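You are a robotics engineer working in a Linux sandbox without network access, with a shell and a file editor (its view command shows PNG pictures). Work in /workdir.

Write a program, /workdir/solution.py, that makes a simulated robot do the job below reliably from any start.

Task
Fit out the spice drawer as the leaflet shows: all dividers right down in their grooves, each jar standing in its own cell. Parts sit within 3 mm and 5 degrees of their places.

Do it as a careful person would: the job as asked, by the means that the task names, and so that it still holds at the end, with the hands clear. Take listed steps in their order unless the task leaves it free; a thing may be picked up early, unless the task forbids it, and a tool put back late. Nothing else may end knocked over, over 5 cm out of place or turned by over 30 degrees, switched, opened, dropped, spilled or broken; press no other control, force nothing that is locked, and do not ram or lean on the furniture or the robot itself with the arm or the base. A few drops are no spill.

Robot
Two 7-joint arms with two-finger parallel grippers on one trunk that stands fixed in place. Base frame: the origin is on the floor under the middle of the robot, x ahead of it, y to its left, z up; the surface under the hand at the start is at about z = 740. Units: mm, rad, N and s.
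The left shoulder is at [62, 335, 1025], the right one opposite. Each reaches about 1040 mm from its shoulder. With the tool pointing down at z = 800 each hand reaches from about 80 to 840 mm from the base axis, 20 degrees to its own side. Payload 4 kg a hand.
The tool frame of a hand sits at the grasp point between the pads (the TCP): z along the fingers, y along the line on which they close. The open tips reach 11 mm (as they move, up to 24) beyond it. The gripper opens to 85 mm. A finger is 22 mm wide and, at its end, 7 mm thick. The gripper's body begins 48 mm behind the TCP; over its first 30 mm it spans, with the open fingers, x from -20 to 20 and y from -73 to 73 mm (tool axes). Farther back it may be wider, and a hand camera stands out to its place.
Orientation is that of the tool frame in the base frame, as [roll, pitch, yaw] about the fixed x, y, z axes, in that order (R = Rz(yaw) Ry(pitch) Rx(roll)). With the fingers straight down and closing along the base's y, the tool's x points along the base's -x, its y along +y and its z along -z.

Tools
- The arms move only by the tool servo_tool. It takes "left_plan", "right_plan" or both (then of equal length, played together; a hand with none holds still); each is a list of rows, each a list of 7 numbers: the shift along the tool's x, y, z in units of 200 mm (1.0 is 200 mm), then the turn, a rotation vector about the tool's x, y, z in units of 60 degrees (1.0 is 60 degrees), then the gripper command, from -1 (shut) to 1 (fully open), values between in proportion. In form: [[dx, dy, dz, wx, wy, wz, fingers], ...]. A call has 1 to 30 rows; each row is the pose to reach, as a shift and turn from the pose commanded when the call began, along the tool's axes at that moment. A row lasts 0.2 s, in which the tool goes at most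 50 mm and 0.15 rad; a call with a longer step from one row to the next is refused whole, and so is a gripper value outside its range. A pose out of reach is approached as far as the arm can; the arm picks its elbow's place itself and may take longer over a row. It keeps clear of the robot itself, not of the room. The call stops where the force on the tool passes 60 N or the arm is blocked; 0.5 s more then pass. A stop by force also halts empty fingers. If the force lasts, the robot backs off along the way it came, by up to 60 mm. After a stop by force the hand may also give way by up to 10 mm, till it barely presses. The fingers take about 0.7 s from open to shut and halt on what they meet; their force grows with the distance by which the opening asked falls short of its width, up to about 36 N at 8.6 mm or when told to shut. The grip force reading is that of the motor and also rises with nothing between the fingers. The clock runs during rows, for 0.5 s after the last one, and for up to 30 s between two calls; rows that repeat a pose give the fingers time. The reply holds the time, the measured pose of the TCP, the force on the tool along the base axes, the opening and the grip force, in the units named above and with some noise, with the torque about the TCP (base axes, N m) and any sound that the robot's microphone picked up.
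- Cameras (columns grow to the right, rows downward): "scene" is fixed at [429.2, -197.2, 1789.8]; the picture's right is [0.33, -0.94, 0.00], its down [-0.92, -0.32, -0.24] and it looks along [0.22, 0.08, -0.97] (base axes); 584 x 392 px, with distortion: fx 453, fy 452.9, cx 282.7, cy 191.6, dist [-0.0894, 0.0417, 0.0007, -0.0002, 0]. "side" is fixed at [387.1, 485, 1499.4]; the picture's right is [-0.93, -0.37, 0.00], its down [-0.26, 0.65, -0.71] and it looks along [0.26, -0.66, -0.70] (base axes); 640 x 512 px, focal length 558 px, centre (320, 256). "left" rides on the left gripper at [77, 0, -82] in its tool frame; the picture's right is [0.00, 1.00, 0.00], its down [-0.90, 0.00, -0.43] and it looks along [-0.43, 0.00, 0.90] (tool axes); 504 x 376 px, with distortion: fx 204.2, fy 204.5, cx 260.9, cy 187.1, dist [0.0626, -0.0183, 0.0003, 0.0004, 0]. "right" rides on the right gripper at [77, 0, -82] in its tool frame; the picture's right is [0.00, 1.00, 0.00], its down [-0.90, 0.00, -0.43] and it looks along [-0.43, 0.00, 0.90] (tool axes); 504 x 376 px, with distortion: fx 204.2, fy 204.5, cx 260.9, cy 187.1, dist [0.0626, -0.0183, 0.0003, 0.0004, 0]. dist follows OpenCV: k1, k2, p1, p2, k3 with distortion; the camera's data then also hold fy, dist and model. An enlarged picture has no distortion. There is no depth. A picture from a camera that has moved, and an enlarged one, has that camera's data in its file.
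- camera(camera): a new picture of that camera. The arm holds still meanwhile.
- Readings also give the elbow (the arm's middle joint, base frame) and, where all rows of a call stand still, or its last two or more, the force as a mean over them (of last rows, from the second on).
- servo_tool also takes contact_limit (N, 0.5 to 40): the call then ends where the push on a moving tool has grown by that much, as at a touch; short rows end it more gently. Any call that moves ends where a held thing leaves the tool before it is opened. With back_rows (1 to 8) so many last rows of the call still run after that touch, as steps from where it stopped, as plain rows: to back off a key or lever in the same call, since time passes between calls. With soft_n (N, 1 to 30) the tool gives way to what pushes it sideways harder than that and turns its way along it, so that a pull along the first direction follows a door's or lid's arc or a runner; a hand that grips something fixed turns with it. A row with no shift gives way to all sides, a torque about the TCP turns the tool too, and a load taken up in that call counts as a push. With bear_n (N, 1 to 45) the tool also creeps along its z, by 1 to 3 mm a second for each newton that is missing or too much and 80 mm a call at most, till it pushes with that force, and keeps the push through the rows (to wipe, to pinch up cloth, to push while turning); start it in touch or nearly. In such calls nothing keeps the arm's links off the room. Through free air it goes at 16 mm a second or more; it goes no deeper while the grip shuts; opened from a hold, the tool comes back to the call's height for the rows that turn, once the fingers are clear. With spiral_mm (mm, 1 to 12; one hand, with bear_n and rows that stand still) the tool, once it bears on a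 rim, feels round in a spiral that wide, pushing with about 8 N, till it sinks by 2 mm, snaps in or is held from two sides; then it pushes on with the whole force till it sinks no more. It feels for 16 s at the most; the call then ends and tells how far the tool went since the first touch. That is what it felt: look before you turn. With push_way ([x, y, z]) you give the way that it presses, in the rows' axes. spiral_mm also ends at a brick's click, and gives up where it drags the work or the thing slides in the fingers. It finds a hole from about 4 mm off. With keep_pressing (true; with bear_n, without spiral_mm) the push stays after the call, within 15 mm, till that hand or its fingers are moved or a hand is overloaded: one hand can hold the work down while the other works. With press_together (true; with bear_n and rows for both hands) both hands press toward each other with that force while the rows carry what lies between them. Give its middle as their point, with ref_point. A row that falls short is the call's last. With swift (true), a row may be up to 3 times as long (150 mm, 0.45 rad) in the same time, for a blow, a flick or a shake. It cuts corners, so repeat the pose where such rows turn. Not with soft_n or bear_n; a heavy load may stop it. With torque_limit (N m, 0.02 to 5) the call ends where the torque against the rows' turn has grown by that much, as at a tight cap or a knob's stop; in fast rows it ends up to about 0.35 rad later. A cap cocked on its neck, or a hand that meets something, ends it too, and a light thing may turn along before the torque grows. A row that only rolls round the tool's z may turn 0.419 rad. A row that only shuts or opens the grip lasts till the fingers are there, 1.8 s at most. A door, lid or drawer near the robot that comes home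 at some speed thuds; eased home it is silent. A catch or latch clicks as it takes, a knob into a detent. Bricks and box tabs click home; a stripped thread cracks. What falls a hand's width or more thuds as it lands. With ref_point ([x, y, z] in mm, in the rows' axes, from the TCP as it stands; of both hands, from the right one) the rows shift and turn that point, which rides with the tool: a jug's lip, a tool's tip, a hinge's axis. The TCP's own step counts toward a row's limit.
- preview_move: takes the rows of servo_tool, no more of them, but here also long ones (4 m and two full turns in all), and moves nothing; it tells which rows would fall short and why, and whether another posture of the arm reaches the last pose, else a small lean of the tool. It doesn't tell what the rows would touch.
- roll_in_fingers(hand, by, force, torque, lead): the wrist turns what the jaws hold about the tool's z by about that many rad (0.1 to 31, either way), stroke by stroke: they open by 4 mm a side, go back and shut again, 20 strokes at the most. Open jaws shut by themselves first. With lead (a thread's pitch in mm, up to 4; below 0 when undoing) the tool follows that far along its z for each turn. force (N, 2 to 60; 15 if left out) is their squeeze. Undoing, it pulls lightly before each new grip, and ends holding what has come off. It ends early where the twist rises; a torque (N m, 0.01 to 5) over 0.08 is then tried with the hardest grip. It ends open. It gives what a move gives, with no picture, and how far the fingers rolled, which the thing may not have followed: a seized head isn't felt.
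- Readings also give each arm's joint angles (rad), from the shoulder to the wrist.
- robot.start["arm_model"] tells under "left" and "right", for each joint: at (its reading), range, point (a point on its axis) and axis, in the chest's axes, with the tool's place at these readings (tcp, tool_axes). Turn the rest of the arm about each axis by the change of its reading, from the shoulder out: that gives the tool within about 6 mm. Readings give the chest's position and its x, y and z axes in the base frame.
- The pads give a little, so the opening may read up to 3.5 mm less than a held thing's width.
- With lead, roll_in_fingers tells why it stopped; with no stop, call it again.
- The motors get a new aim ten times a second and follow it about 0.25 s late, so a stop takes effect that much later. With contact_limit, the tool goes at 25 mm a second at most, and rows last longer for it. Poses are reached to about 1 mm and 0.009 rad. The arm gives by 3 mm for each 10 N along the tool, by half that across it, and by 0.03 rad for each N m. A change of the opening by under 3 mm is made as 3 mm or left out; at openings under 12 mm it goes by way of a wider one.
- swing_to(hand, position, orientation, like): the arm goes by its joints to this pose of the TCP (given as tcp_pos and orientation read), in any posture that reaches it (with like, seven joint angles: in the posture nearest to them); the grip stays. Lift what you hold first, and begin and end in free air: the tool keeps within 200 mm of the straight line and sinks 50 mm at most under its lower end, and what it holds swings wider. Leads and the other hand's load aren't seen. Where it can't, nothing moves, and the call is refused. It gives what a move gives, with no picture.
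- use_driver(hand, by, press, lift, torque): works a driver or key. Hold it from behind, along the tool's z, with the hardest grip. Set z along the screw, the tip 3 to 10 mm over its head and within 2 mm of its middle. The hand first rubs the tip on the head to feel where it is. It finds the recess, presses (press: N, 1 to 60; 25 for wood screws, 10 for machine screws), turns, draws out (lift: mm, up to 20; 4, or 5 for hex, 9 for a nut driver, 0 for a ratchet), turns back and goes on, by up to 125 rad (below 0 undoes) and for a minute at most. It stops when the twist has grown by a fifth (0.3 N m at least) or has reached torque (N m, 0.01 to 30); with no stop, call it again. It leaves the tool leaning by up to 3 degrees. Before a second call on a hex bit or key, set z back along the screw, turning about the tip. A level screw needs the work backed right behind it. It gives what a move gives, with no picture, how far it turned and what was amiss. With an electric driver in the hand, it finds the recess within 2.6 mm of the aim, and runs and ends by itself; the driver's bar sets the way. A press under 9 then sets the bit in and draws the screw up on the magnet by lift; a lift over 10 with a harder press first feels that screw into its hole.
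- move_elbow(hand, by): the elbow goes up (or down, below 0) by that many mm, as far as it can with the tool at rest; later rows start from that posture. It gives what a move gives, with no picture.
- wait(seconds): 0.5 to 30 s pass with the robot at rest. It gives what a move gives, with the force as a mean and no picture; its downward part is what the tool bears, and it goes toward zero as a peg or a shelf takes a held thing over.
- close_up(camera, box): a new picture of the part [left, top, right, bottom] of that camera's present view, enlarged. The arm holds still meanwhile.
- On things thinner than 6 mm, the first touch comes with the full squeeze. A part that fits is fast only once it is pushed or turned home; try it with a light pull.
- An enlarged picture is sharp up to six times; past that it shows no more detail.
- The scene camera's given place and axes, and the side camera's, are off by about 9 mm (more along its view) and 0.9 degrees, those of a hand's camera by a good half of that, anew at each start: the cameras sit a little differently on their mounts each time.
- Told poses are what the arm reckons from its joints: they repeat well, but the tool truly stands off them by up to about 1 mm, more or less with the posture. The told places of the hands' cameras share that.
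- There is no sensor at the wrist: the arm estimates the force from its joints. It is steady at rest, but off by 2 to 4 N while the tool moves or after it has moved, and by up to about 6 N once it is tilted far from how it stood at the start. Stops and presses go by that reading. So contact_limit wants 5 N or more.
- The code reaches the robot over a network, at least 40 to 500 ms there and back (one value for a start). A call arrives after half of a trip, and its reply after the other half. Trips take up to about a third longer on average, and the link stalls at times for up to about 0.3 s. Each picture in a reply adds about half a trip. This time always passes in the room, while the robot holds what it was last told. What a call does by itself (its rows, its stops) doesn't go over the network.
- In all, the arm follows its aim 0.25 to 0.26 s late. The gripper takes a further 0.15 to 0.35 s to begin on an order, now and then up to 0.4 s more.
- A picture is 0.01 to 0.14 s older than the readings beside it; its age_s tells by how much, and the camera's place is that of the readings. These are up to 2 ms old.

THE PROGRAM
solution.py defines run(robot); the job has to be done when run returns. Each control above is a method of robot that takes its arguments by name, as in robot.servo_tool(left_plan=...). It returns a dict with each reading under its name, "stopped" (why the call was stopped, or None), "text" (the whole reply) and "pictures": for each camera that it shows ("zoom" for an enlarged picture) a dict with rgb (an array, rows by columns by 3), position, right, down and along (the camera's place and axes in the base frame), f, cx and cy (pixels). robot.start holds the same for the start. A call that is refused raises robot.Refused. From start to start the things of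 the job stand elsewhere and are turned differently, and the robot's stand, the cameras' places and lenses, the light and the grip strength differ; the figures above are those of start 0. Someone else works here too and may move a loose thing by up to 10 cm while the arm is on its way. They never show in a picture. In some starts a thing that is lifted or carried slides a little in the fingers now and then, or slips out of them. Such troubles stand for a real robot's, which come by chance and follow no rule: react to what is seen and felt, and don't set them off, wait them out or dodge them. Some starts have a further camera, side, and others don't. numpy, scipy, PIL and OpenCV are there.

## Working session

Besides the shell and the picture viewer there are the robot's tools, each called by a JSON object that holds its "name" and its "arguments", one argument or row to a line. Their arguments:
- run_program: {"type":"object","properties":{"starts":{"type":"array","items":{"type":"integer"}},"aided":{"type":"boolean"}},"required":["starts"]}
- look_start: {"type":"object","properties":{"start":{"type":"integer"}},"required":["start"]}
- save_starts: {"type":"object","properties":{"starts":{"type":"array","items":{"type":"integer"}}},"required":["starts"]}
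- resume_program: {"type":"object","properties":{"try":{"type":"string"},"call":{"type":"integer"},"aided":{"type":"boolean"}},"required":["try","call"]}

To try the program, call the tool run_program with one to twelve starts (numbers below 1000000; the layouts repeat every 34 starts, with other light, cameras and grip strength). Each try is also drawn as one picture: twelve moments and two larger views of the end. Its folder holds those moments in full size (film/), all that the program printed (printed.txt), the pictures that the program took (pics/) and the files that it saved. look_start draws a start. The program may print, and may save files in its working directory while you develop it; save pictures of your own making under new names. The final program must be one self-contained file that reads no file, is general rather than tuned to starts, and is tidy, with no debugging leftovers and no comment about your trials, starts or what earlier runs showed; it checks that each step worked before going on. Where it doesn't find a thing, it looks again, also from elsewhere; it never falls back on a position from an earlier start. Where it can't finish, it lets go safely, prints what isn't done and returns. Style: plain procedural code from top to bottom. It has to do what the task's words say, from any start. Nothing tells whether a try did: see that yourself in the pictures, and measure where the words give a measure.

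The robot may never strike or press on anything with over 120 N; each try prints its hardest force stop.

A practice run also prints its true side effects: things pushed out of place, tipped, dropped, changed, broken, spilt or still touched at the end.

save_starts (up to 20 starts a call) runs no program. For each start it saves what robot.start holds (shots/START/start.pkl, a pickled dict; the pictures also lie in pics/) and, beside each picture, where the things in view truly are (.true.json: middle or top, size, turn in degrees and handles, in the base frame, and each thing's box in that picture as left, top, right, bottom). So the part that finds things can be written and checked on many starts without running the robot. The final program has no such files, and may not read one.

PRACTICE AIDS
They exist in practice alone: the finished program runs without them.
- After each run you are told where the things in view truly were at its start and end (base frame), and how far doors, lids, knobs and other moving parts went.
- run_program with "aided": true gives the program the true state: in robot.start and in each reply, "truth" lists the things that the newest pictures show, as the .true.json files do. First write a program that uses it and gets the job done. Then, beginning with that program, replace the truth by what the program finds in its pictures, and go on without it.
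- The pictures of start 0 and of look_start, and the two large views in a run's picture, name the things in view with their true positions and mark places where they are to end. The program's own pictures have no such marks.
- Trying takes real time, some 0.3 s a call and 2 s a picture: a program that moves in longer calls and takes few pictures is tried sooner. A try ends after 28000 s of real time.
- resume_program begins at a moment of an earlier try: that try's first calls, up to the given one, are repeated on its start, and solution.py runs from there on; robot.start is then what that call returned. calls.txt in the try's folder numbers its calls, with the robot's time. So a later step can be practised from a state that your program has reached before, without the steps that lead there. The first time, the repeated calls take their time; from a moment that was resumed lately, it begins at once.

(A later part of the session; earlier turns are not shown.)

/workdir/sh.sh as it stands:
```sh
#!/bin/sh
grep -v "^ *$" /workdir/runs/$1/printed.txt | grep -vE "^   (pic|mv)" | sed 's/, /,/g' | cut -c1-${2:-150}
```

```bash
cd /workdir; ls; wc -l src/*.py; cat mk.sh; cat sum.sh; cat src/a_head.py
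```

```text
dev
mk.sh
old
pics
runs
sh.sh
shots
solution.py
src
start0
sum.sh
tmp
  341 src/a_head.py
  250 src/b_see.py
  172 src/c_move.py
  300 src/d_find.py
  199 src/e_plan.py
  373 src/g_job.py
 1635 total
#!/bin/sh
cd /workdir && cat src/*.py dev/dbg.py ${1:+dev/$1} > solution.py && python3 -c "import solution" && wc -l solution.py
#!/bin/sh
for r in /workdir/runs/$1_*; do echo "=== $(basename $r) $(grep -c SEATED $r/printed.txt) seated $(grep -E '^END' $r/printed.txt)"; /workdir/sh.sh $(basename $r) ${2:-170} | grep -E "^(TROUBLE|Setback|INJ|FINAL|Not|Trace|.*Error|.*MEET|SWING)"; done
"""Fits out the spice drawer: three long dividers, four short ones, then the four jars.

Poses are 4x4 matrices in the base frame (mm, rad). The drawer's frame lies on the mat under the
middle of its inside, x to the right as seen from its front, y to its back. The frame of a divider
or jar lies in the middle of its top, with x along the divider.
"""
from functools import lru_cache
from itertools import product

import cv2
import numpy as np
from scipy.ndimage import gaussian_filter1d
from scipy.optimize import least_squares
from scipy.spatial.transform import Rotation

# The kit.
TABLE_Z, MAT_Z = 740.0, 754.0
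PITCH = 54.0
HALF_U, HALF_V, WALL, WALL_TOP, FLOOR = 132.0, 105.0, 12.0, 76.0, 12.0
GROOVE, MOUTH = 6.8, 10.8
PANEL_HALF, PANEL_BACK, PANEL_FRONT, PANEL_TOP = 157.0, -117.0, -136.0, 92.0
LENGTH = {"long": 270.0, "short": 216.0}
SLOTS = {"long": (-81.0, -27.0, 27.0, 81.0), "short": (-54.0, 0.0, 54.0)}
THICK, DIVIDER_HEIGHT = 6.0, 56.0
JARS = ("chili", "mustard", "parsley", "pepper")
KINDS = (*LENGTH, *JARS)
JAR_RADIUS, JAR_HEIGHT = 22.0, 90.0
ENTRY = WALL_TOP - FLOOR  # a part is this far above its seat as it enters the drawer
SEATED = 3.5  # a part that is seen this near to its place is in it
LABEL = (-40.5, -67.0)
# Lowest and highest log(red / green), log(blue / green) and log(brightness) of each colour.
COLOURS = {"long": ((0.0, -0.55, 4.2), (0.33, -0.15, 6)), "short": ((0.2, -0.92, 3.1), (0.78, -0.1, 5.25)),
           "chili": ((0.7, -0.7, 3.5), (2, 0.2, 6)), "mustard": ((0, -4, 4.0), (0.55, -0.8, 6)),
           "parsley": ((-0.8, -1.3, 3.3), (-0.16, -0.4, 6)), "pepper": ((-0.02, -0.28, 2.5), (0.26, 0.06, 4.55)),
           "white": ((-0.15, -0.16, 4.6), (0.17, 0.15, 6))}

# The robot.
HANDS = ("left", "right")
SIDE, OTHER = {"left": 1, "right": -1}, {"left": "right", "right": "left"}
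SHOULDER = {"left": np.array([62.0, 335.0, 1025.0]), "right": np.array([62.0, -335.0, 1025.0])}
UPPER_ARM, FOREARM, WRIST_TO_TCP = 420.8, 314.4, 309.5
WRIST_REACH, WRIST_BEND, MAX_HEADING = 714.0, 1.95, 1.95
EASY_POSTURE = [-0.4, 0.3, 0.2, 1.6, 0.0, 1.4, 0.0]
OPEN = 85.0
PICK_PLAY, HANDOVER_PLAY = 11.0, 16.0  # the jaws go round a part this much wider than it is
SQUEEZE = 6.5  # and are then told to shut to this much less than its width
PUSH_GAP, PUSH_GIVE = 7.0, 5.0  # the fingers come down this far from a wall, and yield so much as they push it
GRAZE = 2.0  # the fingertips may be aimed this near to the mat and the drawer's floor
CLEAR_Z = MAT_Z + FLOOR + JAR_HEIGHT + 28  # whatever is carried passes above this height
JAR_LIFT = 40.0  # but a jar first goes over the mat at this height, clear of the racks' holders
MAX_SETBACKS = 6  # in a row, with no further part fitted


class Setback(Exception):
    """A step has not worked."""


# ---------------------------------------------------------------- geometry

def nudge(six):
    """The pose, or stack of poses, for a shift and a rotation vector."""
    six = np.array(six, float)
    pose = np.tile(np.eye(4), (*six.shape[:-1], 1, 1))
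    turn = Rotation.from_rotvec(six[..., 3:].reshape(-1, 3)).as_matrix()
    pose[..., :3, :3], pose[..., :3, 3] = turn.reshape(*six.shape[:-1], 3, 3), six[..., :3]
    return pose


def frame(position=(0, 0, 0), turn=(0, 0, 0)):
    return nudge([*position, *turn])


def upright(x, y, z, yaw=0.0):
    return frame((x, y, z), (0, 0, yaw))


def grid(*values):
    """The poses for all combinations of these values of the six freedoms."""
    return nudge(np.stack(np.meshgrid(*values), -1).reshape(-1, 6))


def combined(*stacks):
    """The products of one pose from each of these stacks, for all choices."""
    poses = np.eye(4)[None]
    for stack in stacks:
        poses = (poses[:, None] @ np.reshape(stack, (-1, 4, 4))).reshape(-1, 4, 4)
    return poses


def spread(limit, step):
    return step * np.arange(-int(limit / step), int(limit / step) + 1)


def inverse(pose):
    return np.linalg.inv(pose)


def apply(pose, points):
    moved = np.atleast_2d(points) @ pose[..., :3, :3].swapaxes(-1, -2) + pose[..., None, :3, 3]
    return moved if np.ndim(points) > 1 else moved[..., 0, :]


def turn_of(pose):
    return Rotation.from_matrix(pose[:3, :3]).as_rotvec()


def yaw_of(pose):
    return np.arctan2(pose[..., 1, 0], pose[..., 0, 0])


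def wrap(angle, period=2 * np.pi):
    return (angle + period / 2) % period - period / 2


def raised(pose, by):
    return frame((0, 0, by)) @ pose


def at_height(pose, z):
    return raised(pose, z - pose[2, 3])


def gap_between(a, b):
    """Distance and angle between two poses."""
    return np.linalg.norm(a[:3, 3] - b[:3, 3]), np.linalg.norm(turn_of(inverse(a) @ b))


def hand_pose(position, heading, lean, cant=0.0):
    """Fingers down, the camera on the side of `heading`, the wrist leaning away from that side and canted."""
    pose = frame(position)
    pose[:3, :3] = Rotation.from_euler("xyz", (np.pi + cant, -lean, heading)).as_matrix()
    return pose


def angles_of(pose):
    """Heading, lean and cant of a hand."""
    return np.array([yaw_of(pose), np.arcsin(np.clip(pose[2, 0], -1, 1)), np.arctan2(-pose[2, 1], -pose[2, 2])])


# ---------------------------------------------------------------- shapes

def height_of(kind):
    return JAR_HEIGHT if kind in JARS else DIVIDER_HEIGHT


def width_in(kind, grip):
    """How wide a part is between the fingers, for the tool's pose in its frame or its pose in the tool's."""
    return 2 * JAR_RADIUS if kind in JARS else THICK if abs(grip[1, 1]) > 0.7 else DIVIDER_HEIGHT


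def middle_of(kind, pose):
    return pose[..., :3, 3] - height_of(kind) / 2 * pose[..., :3, 2]


def places_of(kind):
    """Where the leaflet puts parts of this kind, in the drawer's frame."""
    top = FLOOR + height_of(kind)
    if kind == "long":
        return [upright(0, PITCH * k, top) for k in (1, 0, -1)]
    if kind == "short":
        return [upright(PITCH * k, 0, top, np.pi / 2) for k in (-1.5, -0.5, 0.5, 1.5)]
    return [upright(PITCH * (JARS.index(kind) - 2), 1.5 * PITCH, top)]


def box(pose, low, high, is_round=False):
    return pose, np.array(low, float), np.array(high, float), is_round


def drawer_boxes(pose):
    u, v = HALF_U + WALL, HALF_V + WALL
    return [box(pose, (HALF_U, -v, 0), (u, v, WALL_TOP)), box(pose, (-u, -v, 0), (-HALF_U, v, WALL_TOP)),
            box(pose, (-u, HALF_V, 0), (u, v, WALL_TOP)), box(pose, (-u, -v, 0), (u, -HALF_V, WALL_TOP)),
            box(pose, (-PANEL_HALF, PANEL_FRONT, 0), (PANEL_HALF, PANEL_BACK, PANEL_TOP)),
            box(pose, (-u, -v, 0), (u, v, FLOOR - GRAZE))]


def part_box(kind, pose):
    x, y = (JAR_RADIUS, JAR_RADIUS) if kind in JARS else (LENGTH[kind] / 2, THICK / 2)
    return box(pose, (-x, -y, -height_of(kind)), (x, y, 0), kind in JARS)


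def lowest_of(kind, pose):
    """The height of a part's lowest point."""
    if kind in JARS:
        upness = np.abs(pose[..., 2, 2]).clip(0, 1)
        return middle_of(kind, pose)[..., 2] - JAR_HEIGHT / 2 * upness - JAR_RADIUS * np.sqrt(1 - upness ** 2)
    return middle_of(kind, pose)[..., 2] - np.abs(pose[..., 2, :3]) @ (LENGTH[kind], THICK, DIVIDER_HEIGHT) / 2


def body_points(kind):
    """Points on the middle plane of a divider, or on the axis of a jar."""
    if kind in JARS:
        return np.array([(0, 0, z) for z in range(-75, -10, 15)], float)
    return np.array(list(product(np.linspace(-0.45, 0.45, 19) * LENGTH[kind], [0], (-10, -28, -46))))


def tip_depth(opening):
    """How far the finger tips reach beyond the TCP."""
    return np.sqrt(57.15 ** 2 - (opening / 2 - 5.7) ** 2) - 32.8


def gripper_boxes(pose, opening):
    tip, y = tip_depth(opening), opening / 2
    boxes = [box(pose, (-21, -74, -130), (21, 74, -50)), box(pose, (-42, -42, -340), (42, 42, -80))]
    for side in (-1, 1):
        for x, inner, outer, back, front in ((12.5, y - 1, y + 14, tip - 40, tip + 2),
                                             (21, min(y - 3, 8), y + 42, -60, tip - 37)):
            low, high = sorted((side * inner, side * outer))
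            boxes.append(box(pose, (-x, low, back), (x, high, front)))
    return boxes


@lru_cache
def gripper_points(opening):
    """Points on the outline of the gripper and its camera, in the tool frame."""
    tip, y = tip_depth(opening), opening / 2
    rings = np.array([(11, y, tip), (11, y + 7, tip), (10, y + 13, tip - 7), (10, y + 13, tip - 22),
                      (12, y + 14, tip - 37), (14, y + 29, tip - 45), (14, y + 32, tip - 51),
                      (14, 0.6 * y + 45, -50), (14, 0.2 * y + 62, -64), (38, 38, -85), (42, 42, -130), (42, 42, -200)])
    rings = [*rings, *(rings[1:] + rings[:-1]) / 2, (20, y + 12, tip - 42), (20, 30, -50)]
    points = [(a * x, b * y, z) for x, y, z in rings for a in (-1, 0, 1) for b in (-1, 1)]
    return np.array(points + list(product((-60, 65, 98), (-18, 18), [-72])))


def distances(points, boxes):
    """Every point's distance from the nearest of the boxes; below 0 inside one."""
    nearest = np.full(points.shape[:-1], np.inf)
    for pose, low, high, is_round in boxes:
        local = (points - pose[:3, 3]) @ pose[:3, :3]
        gaps = np.maximum(low - local, local - high)
        if is_round:
            gaps[..., 0], gaps[..., 1] = np.hypot(local[..., 0], local[..., 1]) - high[0], -high[0]
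        nearest = np.minimum(nearest, np.linalg.norm(np.maximum(gaps, 0), axis=-1) + np.minimum(gaps.max(-1), 0))
    return nearest


def clearance(poses, points, boxes):
    """For a pose, or each of a stack, how far the points that it carries stay from the boxes."""
    return distances(apply(poses, points), boxes).min(-1)


def line(start, end, faces=((0, 0, 1), (0, 0, 1)), bright=(0, 0, 0), spacing=5.0):
    """Samples of a straight edge: rows of point, direction, way to the brighter side, and the two faces' normals."""
    start, end = np.array(start, float), np.array(end, float)
    length = np.linalg.norm(end - start)
    count = max(1, round(length / spacing))
    return [(start + (end - start) * (k + 0.5) / count, (end - start) / length, bright, *faces)
            for k in range(count)]


def patch(xs, ys, zs, normal):
    """Samples of a surface, in rows like those of an edge but with no direction."""
    return [(point, (0, 0, 0), (0, 0, 0), normal, normal) for point in product(xs, ys, zs)]


def moved_edges(pose, edges):
    edges = edges @ pose[:3, :3].T
    edges[:, 0] += pose[:3, 3]
    return edges


def divider_edges(kind):
    """All edges of a divider and of its slots, and its surfaces."""
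    half, rows, (x, y, z) = LENGTH[kind] / 2, [], np.eye(3)
    slots_up = 1 if kind == "long" else -1
    for up in (1, -1):
        level = (up - 1) * DIVIDER_HEIGHT / 2 * z
        mouths = [slot + side * MOUTH / 2 for slot in SLOTS[kind] for side in (-1, 1) if up == slots_up]
        ends = sorted([-half, half] + mouths)
        for start, end in zip(ends[::2], ends[1::2]):
            for side, at in ((-1, start), (1, end)):
                rim = level + side * THICK / 2 * y
                rows += line(rim + (start + 2) * x, rim + (end - 2) * x, (up * z, side * y), spacing=7)
                rows += line(level + at * x - y, level + at * x + y, (up * z, up * z), spacing=0.7)
    for face, side in product((-1, 1), (-1, 1)):
        middle = face * THICK / 2 * y - DIVIDER_HEIGHT / 2 * z
        corner = middle + side * half * x
        rows += line(corner - 25 * z, corner + 25 * z, (face * y, side * x), spacing=4)
        for slot in SLOTS[kind]:
            flank = middle + (slot + side * GROOVE / 2) * x
            rows += line(flank + slots_up * 4 * z, flank + slots_up * 24 * z, (face * y, face * y), spacing=7)
    solid = [at for at in np.linspace(5 - half, half - 5, 21) if np.abs(np.subtract(SLOTS[kind], at)).min() > 8]
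    for side in (-1, 1):
        rows += patch(solid, [side * THICK / 2], [-14, -42], side * y)
        rows += patch(solid, [0], [(side - 1) * DIVIDER_HEIGHT / 2], side * z)
    return np.array(rows, float)


def jar_edges():
    """The rims, label, flanks and surfaces of a jar, as they show to a camera on the side of its x."""
    rows, (x, _, z) = [], np.eye(3)
    for angle in np.radians(np.arange(0, 360, 10)):
        out = np.array([np.cos(angle), np.sin(angle), 0])
        for radius, level, face, bright in ((21.2, 0, z, 0 * z), (21, 2 - JAR_HEIGHT, -z, 0 * z),
                                            (JAR_RADIUS, LABEL[0], out, -z), (JAR_RADIUS, LABEL[1], out, z)):
            rows.append((radius * out + level * z, np.cross(z, out), bright, face, out))
    for side in (-1, 1):
        flank = JAR_RADIUS * np.array([0.1, side * 0.99, 0])
        rows += line(flank - 3 * z, flank - (JAR_HEIGHT - 5) * z, [x / 4] * 2, spacing=5)
        rows += patch((-11, 0, 11), (-11, 0, 11), [(side - 1) * JAR_HEIGHT / 2], side * z)
    rows += patch([19], (-11, 0, 11), (-8, -20, -32, -76), x / 3)
    return np.array(rows, float)


@lru_cache
def part_edges(kind):
    return jar_edges() if kind in JARS else divider_edges(kind)


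def drawer_edges(fitted):
    """Rims, front panel and empty grooves of the drawer, and the tops of the dividers that are fitted in it."""
    rows, taken = [], [place[:2, 3] for kind, place in fitted if kind not in JARS]
    for across, along, half, cells in ((0, 1, HALF_U, 4), (1, 0, HALF_V, 5)):
        out, side_way, up = np.eye(3)[[across, along, 2]]
        for side in (-1, 1):
            face, end = side * half * out, (cells * PITCH / 2 - 4) * side_way
            if across == 0 or side == 1:
                rim = face + side * WALL * out + WALL_TOP * up
                rows += line(rim - end, rim + end, bright=-side * out)
            for k in np.arange(cells) - (cells - 1) / 2:
                middle = face + k * PITCH * side_way + WALL_TOP * up
                rows += line(middle - 19 * side_way, middle + 19 * side_way, bright=side * out)
            for k in np.arange(cells - 1) - (cells - 2) / 2:
                empty = all(np.linalg.norm(k * PITCH * side_way[:2] - xy) > 1 for xy in taken)
                for flank in (-1, 1) if empty else ():
                    foot = face + (k * PITCH + flank * GROOVE / 2) * side_way
                    rows += line(foot + 25 * up, foot + (WALL_TOP - 7) * up, [-side * out] * 2, flank * side_way)
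    rows += line((-150, PANEL_BACK, PANEL_TOP), (150, PANEL_BACK, PANEL_TOP), bright=(0, -1, 0), spacing=7)
    rows += line((-150, PANEL_FRONT, PANEL_TOP), (150, PANEL_FRONT, PANEL_TOP), spacing=7)
    for side in (-1, 1):
        rows += line((side * PANEL_HALF, PANEL_FRONT + 3, PANEL_TOP), (side * PANEL_HALF, PANEL_BACK - 3, PANEL_TOP),
                     bright=(-side, 0, 0), spacing=3)
    rows += patch(range(-108, 109, 12), [(PANEL_BACK + PANEL_FRONT) / 2], [PANEL_TOP], (0, 0, 1))
    edges = [np.array(rows, float)]
    for kind, place in fitted:
        if kind not in JARS:
            top = divider_edges(kind)
            top = top[(top[:, 0, 2] == 0) & (top[:, 1, 0] == 1)][::3]
            top[:, 2] = -top[:, 4] * (kind == "long")
            edges.append(moved_edges(place, top))
    return np.concatenate(edges)
```

```bash
cd /workdir; cat src/g_job.py
```

```text
# ---------------------------------------------------------------- the drawer

def plan_push(job, way):
    """The hand, its pose and its opening with which two fingers against a wall slide the drawer along `way`."""
    sides = [job["drawer"] @ upright(0, 0, WALL_TOP - 15, quarter * np.pi / 2) for quarter in range(4)]
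    ahead = int(np.argmax([side[:3, 0] @ way for side in sides]))
    behind = (ahead + 2) % 4
    inner, opening = (HALF_V, OPEN) if ahead % 2 else (HALF_U, 52.0)
    outer = -PANEL_FRONT if behind == 3 else inner + WALL
    options = []
    for hand, face, lean, flip in product(HANDS, (inner, -outer), (0, 0.15, 0.3), (0, np.pi)):
        pose = sides[ahead] @ hand_pose((face - 11 - 15 * lean - PUSH_GAP, 0, 0), flip, lean)
        pose = pose @ frame((0, 0, -tip_depth(opening)))
        ends = pose, frame(way) @ pose
        room = min(clearance(pose, gripper_points(opening), obstacles(job)),
                   clearance(ends[1], gripper_points(opening), [part_box(*part) for part in job["loose"]]))
        if room > 3 and reachable(hand, raised(np.array(ends), 40)).all():
            options.append((wrist_distance(hand, pose) + 400 * lean + 100 * (face < 0), hand, pose, opening))
    if not options:
        raise Setback("no hand can slide the drawer")
    return min(options, key=lambda option: option[0])[1:] + (sides[ahead][:3, 0],)


def slide_drawer(job, stand, tolerance):
    """Slides the drawer over the mat to within `tolerance` of a stand."""
    for _ in range(5):
        way = (stand - job["drawer"])[:3, 3] * (1, 1, 0)
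        if np.linalg.norm(way) < tolerance:
            return
        hand, pose, opening, ahead = plan_push(job, way)
        along = way @ ahead * ahead
        aside = (way - along) * min(1, 0.3 * np.linalg.norm(along) / (np.linalg.norm(way - along) + 1e-6))
        park(job, OTHER[hand])
        before = job["drawer"]
        measure_drawer(job, hand)
        if gap_between(before, job["drawer"])[0] < 4:
            go_empty(job, hand, raised(pose, 40))
            set_jaws(job, hand, opening)
            if not try_move(job, hand, pose, step=10, contact_limit=10):
                touching = frame((PUSH_GAP + 1) * ahead) @ pose
                try_move(job, hand, touching, frame(along + aside + PUSH_GIVE * ahead) @ touching, step=5, contact_limit=30)
                move(job, hand, frame(-5 * ahead) @ told_pose(job, hand))
                job["drawer"] = frame((told_pose(job, hand) - pose)[:3, 3] * (1, 1, 0)) @ job["drawer"]
            move(job, hand, within_reach(hand, raised(job["aim"][hand], 60)), step=15)
            measure_drawer(job, hand)
    raise Setback("the drawer does not slide to where it should")


# ---------------------------------------------------------------- fitting a part

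def grips(job, hand, kind, grip):
    """Whether the fingers have halted at the width of the part."""
    return -3.6 < width_of(job, hand) - width_in(kind, grip) < 3


def is_holding(job):
    return job["holder"] is not None and grips(job, job["holder"], *job["held"])


def close_on(job, hand, kind, part, grip):
    """Brings the open jaws round a part and shuts them. If that fails, the same grip is shunned from then on."""
    tool = part @ grip
    job["failed"].append(tool)
    move(job, hand, tool, step=10, contact_limit=10)
    set_jaws(job, hand, max(0, width_in(kind, grip) - SQUEEZE))
    if not grips(job, hand, kind, grip):
        raise Setback("the fingers have missed the part")
    job["failed"].pop()
    shift = (inverse(told_pose(job, hand)) @ tool)[:3, 3] * (1, 0, 1)
    job["holder"], job["held"] = hand, (kind, frame(shift) @ inverse(grip))


def pick_up(job, plan):
    """Takes a loose part, looking on the way down whether it is still there, and lifts it off."""
    hand, kind, part, grip = (plan[key] for key in ("hand", "kind", "part", "grip"))
    (park if is_across(job, hand, part) or is_astray(job, kind, part) else watch)(job, OTHER[hand])
    go_empty(job, hand, within_reach(hand, backed_off(part @ grip, 110)))
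    part = look_closely(job, hand, kind, part)
    set_jaws(job, hand, width_in(kind, grip) + PICK_PLAY)
    settle(job, hand, backed_off(part @ grip, 55))
    part = look_closely(job, hand, kind, part)
    close_on(job, hand, kind, part, grip)
    job["loose"], job["taken_from"] = [(name, pose) for name, pose in job["loose"] if pose is not part], part
    move(job, hand, raised(part @ grip, 25), step=12)


def low_road(job, hand):
    """Poses that take a held jar low over the mat up to the drawer: one that falls from high up rolls away."""
    kind, held = job["held"]
    height = lowest_of(kind, job["aim"][hand] @ held) - MAT_Z
    if kind not in JARS or height > JAR_LIFT:
        return []
    start = raised(job["aim"][hand], JAR_LIFT - height)
    way = (job["drawer"] - start)[:3, 3] * (1, 1, 0)
    poses = np.array([frame(share * way) @ start for share in np.linspace(0, 1, 50)])
    room = np.minimum(clearance(poses, gripper_points(2 * JAR_RADIUS), obstacles(job)),
                      clearance(poses @ held, body_points(kind), obstacles(job)) - JAR_RADIUS)
    free = (room > min(room[0] - 1, 18)) & reachable(hand, poses) & reachable(hand, raised(poses, 90))
    return [start, poses[max(free.argmin() - 1, 0)]]


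def hand_over(job, plan):
    """Passes the held part, above the drawer, to the other hand, which takes it by its top."""
    giver, taker, kind, grip = plan["hand"], OTHER[plan["hand"]], plan["kind"], plan["second"]
    move(job, giver, *way_to(job, giver, plan["meeting"] @ plan["grip"], low_road(job, giver)))
    go_empty(job, taker, plan["meeting"] @ grip @ frame((0, 0, -110)))
    set_jaws(job, taker, width_in(kind, grip) + HANDOVER_PLAY)
    part = locate_held(job, [look(job, hand) for hand in HANDS])
    if hands_apart(kind, inverse(job["held"][1]), grip) < 4 or not reachable(taker, part @ grip):
        raise Setback("the other hand cannot take the part as it is held")
    settle(job, taker, part @ grip @ frame((0, 0, -60)))
    close_on(job, taker, kind, locate_held(job, [look(job, hand) for hand in HANDS]), grip)
    set_jaws(job, giver, width_of(job, giver) + HANDOVER_PLAY)
    move(job, giver, job["aim"][giver] @ frame((0, 0, -90)), step=15)
    park(job, giver)
    watch(job, giver)


def seat_for(job, hand, goal):
    """The hand's pose at which the part, as it now sits in the fingers, is home."""
    kind, held = job["held"]
    seat = job["drawer"] @ goal @ inverse(held)
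    lowest = raised(seat, hover_of(kind, inverse(held)))
    if (clearance(lowest, gripper_points(width_in(kind, held)), obstacles(job)) < -1
            or abs(yaw_of(seat)) > MAX_HEADING + 0.5 or wrist_distance(hand, raised(seat, ENTRY)) > WRIST_REACH + 12):
        raise Setback("the part cannot be put in as it is held")
    return seat


def line_up(job, hand, goal):
    """Brings the held part exactly over its place, just above the drawer's rim."""
    kind, was_close = job["held"][0], False
    ends = [(end * LENGTH.get(kind, 0) / 2, 0, -height_of(kind)) for end in (-1, 1)]
    for _ in range(6):
        pose = measure_held(job, hand)
        seat = seat_for(job, hand, goal)
        miss = np.abs(apply(inverse(job["drawer"] @ goal) @ pose, ends) - ends)
        job["aim"][hand] = told_pose(job, hand)
        if miss[:, :2].max() > 8:
            high = raised(seat, CLEAR_Z - MAT_Z - FLOOR)
            move(job, hand, raised(job["aim"][hand], max(0, CLEAR_Z - apply(pose, ends)[:, 2].min())), high, step=20)
            was_close = False
            continue
        settle(job, hand, raised(seat, ENTRY + 7), apply(job["held"][1], ends))
        if was_close:
            return
        was_close = True
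    raise Setback("the part does not come to rest over its place")


def press_home(job, hand, seat):
    """Pushes the held part down until it bears, or as far as the fingers fit. Returns whether it has got there."""
    hover = hover_of(job["held"][0], inverse(job["held"][1]))
    for aside in (0, 0, 1, -1):
        across = frame(aside * seat[:3, 1])
        try_move(job, hand, across @ raised(seat, hover or -9), step=5, contact_limit=13)
        short_by = (told_pose(job, hand) - seat)[2, 3] - hover
        dbg("  pressed", short_by, hover)  #DBG
        if short_by < 2.5 or not is_holding(job):
            break
    return short_by < 3.5 and is_holding(job)


def put_in(job, hand, goal):
    """Lowers the held part into its place, checking that it has entered before it is pushed on."""
    kind = job["held"][0]
    for _ in range(4):
        line_up(job, hand, goal)
        try_move(job, hand, raised(job["aim"][hand], -19 if kind in LENGTH else -27), step=2.5, contact_limit=20)
        pose = measure_held(job, hand)
        offset = inverse(job["drawer"] @ goal) @ pose
        dbg("  mouth", six(offset))  #DBG
        if offset[2, 3] < ENTRY - 4 and np.linalg.norm(offset[:2, 3]) < 4 and offset[2, 2] > np.cos(0.035):
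            job["aim"][hand] = told_pose(job, hand)
            seat = seat_for(job, hand, goal)
            if press_home(job, hand, seat):
                return
        rise = job["drawer"][2, 3] + FLOOR + ENTRY + 25 - (told_pose(job, hand) @ job["held"][1])[2, 3] + height_of(kind)
        move(job, hand, raised(told_pose(job, hand), rise), step=10)
    raise Setback("the part does not go home")


def release(job, hand):
    try_move(job, hand, raised(told_pose(job, hand), 0.5))
    set_jaws(job, hand, min(OPEN, width_of(job, hand) + 9))
    if job["holder"] == hand:
        job["holder"] = job["held"] = None


def withdraw(job, hand):
    try_move(job, hand, backed_off(job["aim"][hand], 55), step=15)


def centre_jar(job, hand, kind, place):
    """Takes a jar that stands off the middle of its cell, between the open fingers, again and sets it right."""
    for _ in range(3):
        offset = pose_in_place(job, work_views(job, hand, kind, job["drawer"] @ place), kind, place)
        if offset is None or np.linalg.norm(offset[:2, 3]) < 1.3 or abs(offset[2, 3]) > SEATED:
            return
        held = inverse(told_pose(job, hand)) @ job["drawer"] @ place @ frame(offset[:3, 3])
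        held[1, 3] = 0
        job["aim"][hand] = told_pose(job, hand)
        set_jaws(job, hand, 2 * JAR_RADIUS - SQUEEZE)
        job["holder"], job["held"] = hand, (kind, held)
        seat = job["drawer"] @ place @ inverse(held)
        settle(job, hand, raised(seat, 3))
        try_move(job, hand, raised(job["aim"][hand], -9), step=2, contact_limit=6)
        release(job, hand)


def put_down(job):
    """Stands the held part where one of its kind stood, or else lays it where it was taken from or where it is."""
    hand, (kind, held) = job["holder"], job["held"]
    spots = np.array([pose for name, pose in job["stands"] if name == kind]).reshape(-1, 4, 4)
    spots = sorted(in_the_open(job, kind, spots, -12), key=lambda spot: gap_between(spot, job["taken_from"])[0])
    for spot in [*spots, job["taken_from"]]:
        choice = best_turn(job, hand, kind, inverse(held), spot, obstacles(job), 8)
        if choice:
            above = raised(spot @ choice[1] @ inverse(held), 35)
            if not try_move(job, hand, *way_to(job, hand, above)):
                settle(job, hand, above)
            break
    height = lowest_of(kind, told_pose(job, hand) @ held) - TABLE_Z
    try_move(job, hand, raised(job["aim"][hand], -height - 5), step=5, contact_limit=10)
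    release(job, hand)
    withdraw(job, hand)


def fit_part(job, kind, place):
    """Fills one place with a loose part of its kind."""
    plan = plan_step(job, kind, place)
    if plan is None:
        raise Setback(f"no {kind} part can be taken to its place")
    job["tag"] = "pick " + kind; dbg_plan(job, plan)  #DBG
    hand = OTHER[plan["hand"]] if "meeting" in plan else plan["hand"]
    if job["measured by"] != hand:
        watch(job, OTHER[hand])
        measure_drawer(job, hand)
    pick_up(job, plan)
    if "meeting" in plan:
        job["tag"] = "pass " + kind  #DBG
        hand_over(job, plan)
    job["tag"] = "held " + kind  #DBG
    above = raised(seat_for(job, hand, plan["goal"]), CLEAR_Z - MAT_Z - FLOOR)
    dbg_inject(job, hand, kind, above)  #DBG
    move(job, hand, *way_to(job, hand, above, low_road(job, hand)))
    put_in(job, hand, plan["goal"])
    release(job, hand)
    if kind in JARS:
        job["tag"] = "centre " + kind  #DBG
        centre_jar(job, hand, kind, place)
    withdraw(job, hand)
    job["tag"] = "after " + kind  #DBG
    if not is_seated(job, drawer_views(job, hand), kind, place):
        raise Setback(f"the {kind} part does not sit in its place")
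    job["fitted"].append((kind, place))
    if len(job["fitted"]) > job["most fitted"]:
        job["most fitted"], job["setbacks"] = len(job["fitted"]), 0
    dbg_seated(job, kind, place)  #DBG


# ---------------------------------------------------------------- the job

def new_job(robot):
    job = {"robot": robot, "now": robot.start, "jaws": dict.fromkeys(HANDS, OPEN), "setbacks": 0, "most fitted": 0, "failed": [],
           "drawer": None, "measured by": None, "home": None, "stands": [], "loose": [], "fitted": [], "holder": None, "held": None,
           "mount": dict.fromkeys((*HANDS, "scene"), np.eye(4)), "calibrated": set(),
           "lens": {hand: make_view(robot.start["pictures"][hand]) for hand in HANDS}}
    job["aim"] = {hand: told_pose(job, hand) for hand in HANDS}
    for hand in HANDS:
        job["lens"][hand]["pose"] = inverse(job["aim"][hand]) @ job["lens"][hand]["pose"]
    dbg_start(job)  #DBG
    return job


def clear_hands(job):
    """Puts down what is held, and takes both hands off the work and out to the sides."""
    if not is_holding(job):
        job["holder"] = job["held"] = None
    for hand in HANDS:
        if hand != job["holder"] and job["jaws"][hand] < OPEN:
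            release(job, hand)
            withdraw(job, hand)
            park(job, hand)
    if job["holder"] is not None:
        put_down(job)
    for hand in HANDS:
        park(job, hand)


def take_stock(job):
    """Finds the drawer and all parts afresh."""
    job["tag"] = "find"  #DBG
    find_drawer(job)
    job["tag"] = "calib"  #DBG
    if len(job["calibrated"]) == len(HANDS):
        measure_drawer(job, HANDS[job["setbacks"] % 2])
    for hand in HANDS:
        if hand not in job["calibrated"]:
            calibrate(job, hand)
    if job["home"] is None:
        job["home"] = job["drawer"]
    job["tag"] = "survey"  #DBG
    survey(job)
    dbg("missing", missing_kinds(job))  #DBG
    job["stands"] += [(kind, pose) for kind, pose in job["loose"] if not is_astray(job, kind, pose)
                      and all(gap_between(pose, other)[0] > 20 for _, other in job["stands"])]


def check_drawer(job):
    """Looks from both sides whether every part sits in its place.

    One that doesn't is to be fitted again, unless it is a long divider, which the short ones hold down.
    """
    job["tag"] = "check"  #DBG
    doubtful = job["fitted"]
    for hand in HANDS:
        if doubtful:
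            views = drawer_views(job, hand)
            doubtful = [step for step in doubtful if not is_seated(job, views, *step)]
    if doubtful:
        job["fitted"] = [step for step in job["fitted"]
                         if step[0] == "long" or all(step is not other for other in doubtful)]
        raise Setback(f"a {doubtful[0][0]} part does not sit in its place")


def fit_out(job):
    """Does what is left of the job, beginning with a fresh look at everything."""
    clear_hands(job)
    take_stock(job)
    job["tag"] = "slide"  #DBG
    if not missing_kinds(job) and not any(is_astray(job, *part) for part in job["loose"]):
        slide_drawer(job, plan_drawer(job), 10)
    while steps_left(job):
        fit_part(job, *steps_left(job)[0])
    job["tag"] = "back"  #DBG
    slide_drawer(job, job["home"], 25)
    check_drawer(job)
    clear_hands(job)


def slide_back(job):
    if job["home"] is not None:
        slide_drawer(job, job["home"], 25)


def attempt(job, work):
    """Does a piece of work. Returns whether it got through."""
    try:
        work(job)
    except (Setback, job["robot"].Refused) as trouble:
        print(f"Setback: {trouble}.")
        dbg_trouble(job)  #DBG
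        job["setbacks"] += 1
        return False
    return True


def run(robot):
    job = new_job(robot)
    while job["setbacks"] < MAX_SETBACKS:
        if attempt(job, fit_out):
            print("The drawer is fitted out.")
            dbg_dump(job)  #DBG
            return
    if attempt(job, clear_hands):
        attempt(job, slide_back)
    attempt(job, clear_hands)
    left = [kind + (" jar" if kind in JARS else " divider") for kind, _ in steps_left(job)]
    print("Not done:", ", ".join(left) or "sliding the drawer back and checking it")
    dbg_dump(job)  #DBG
```

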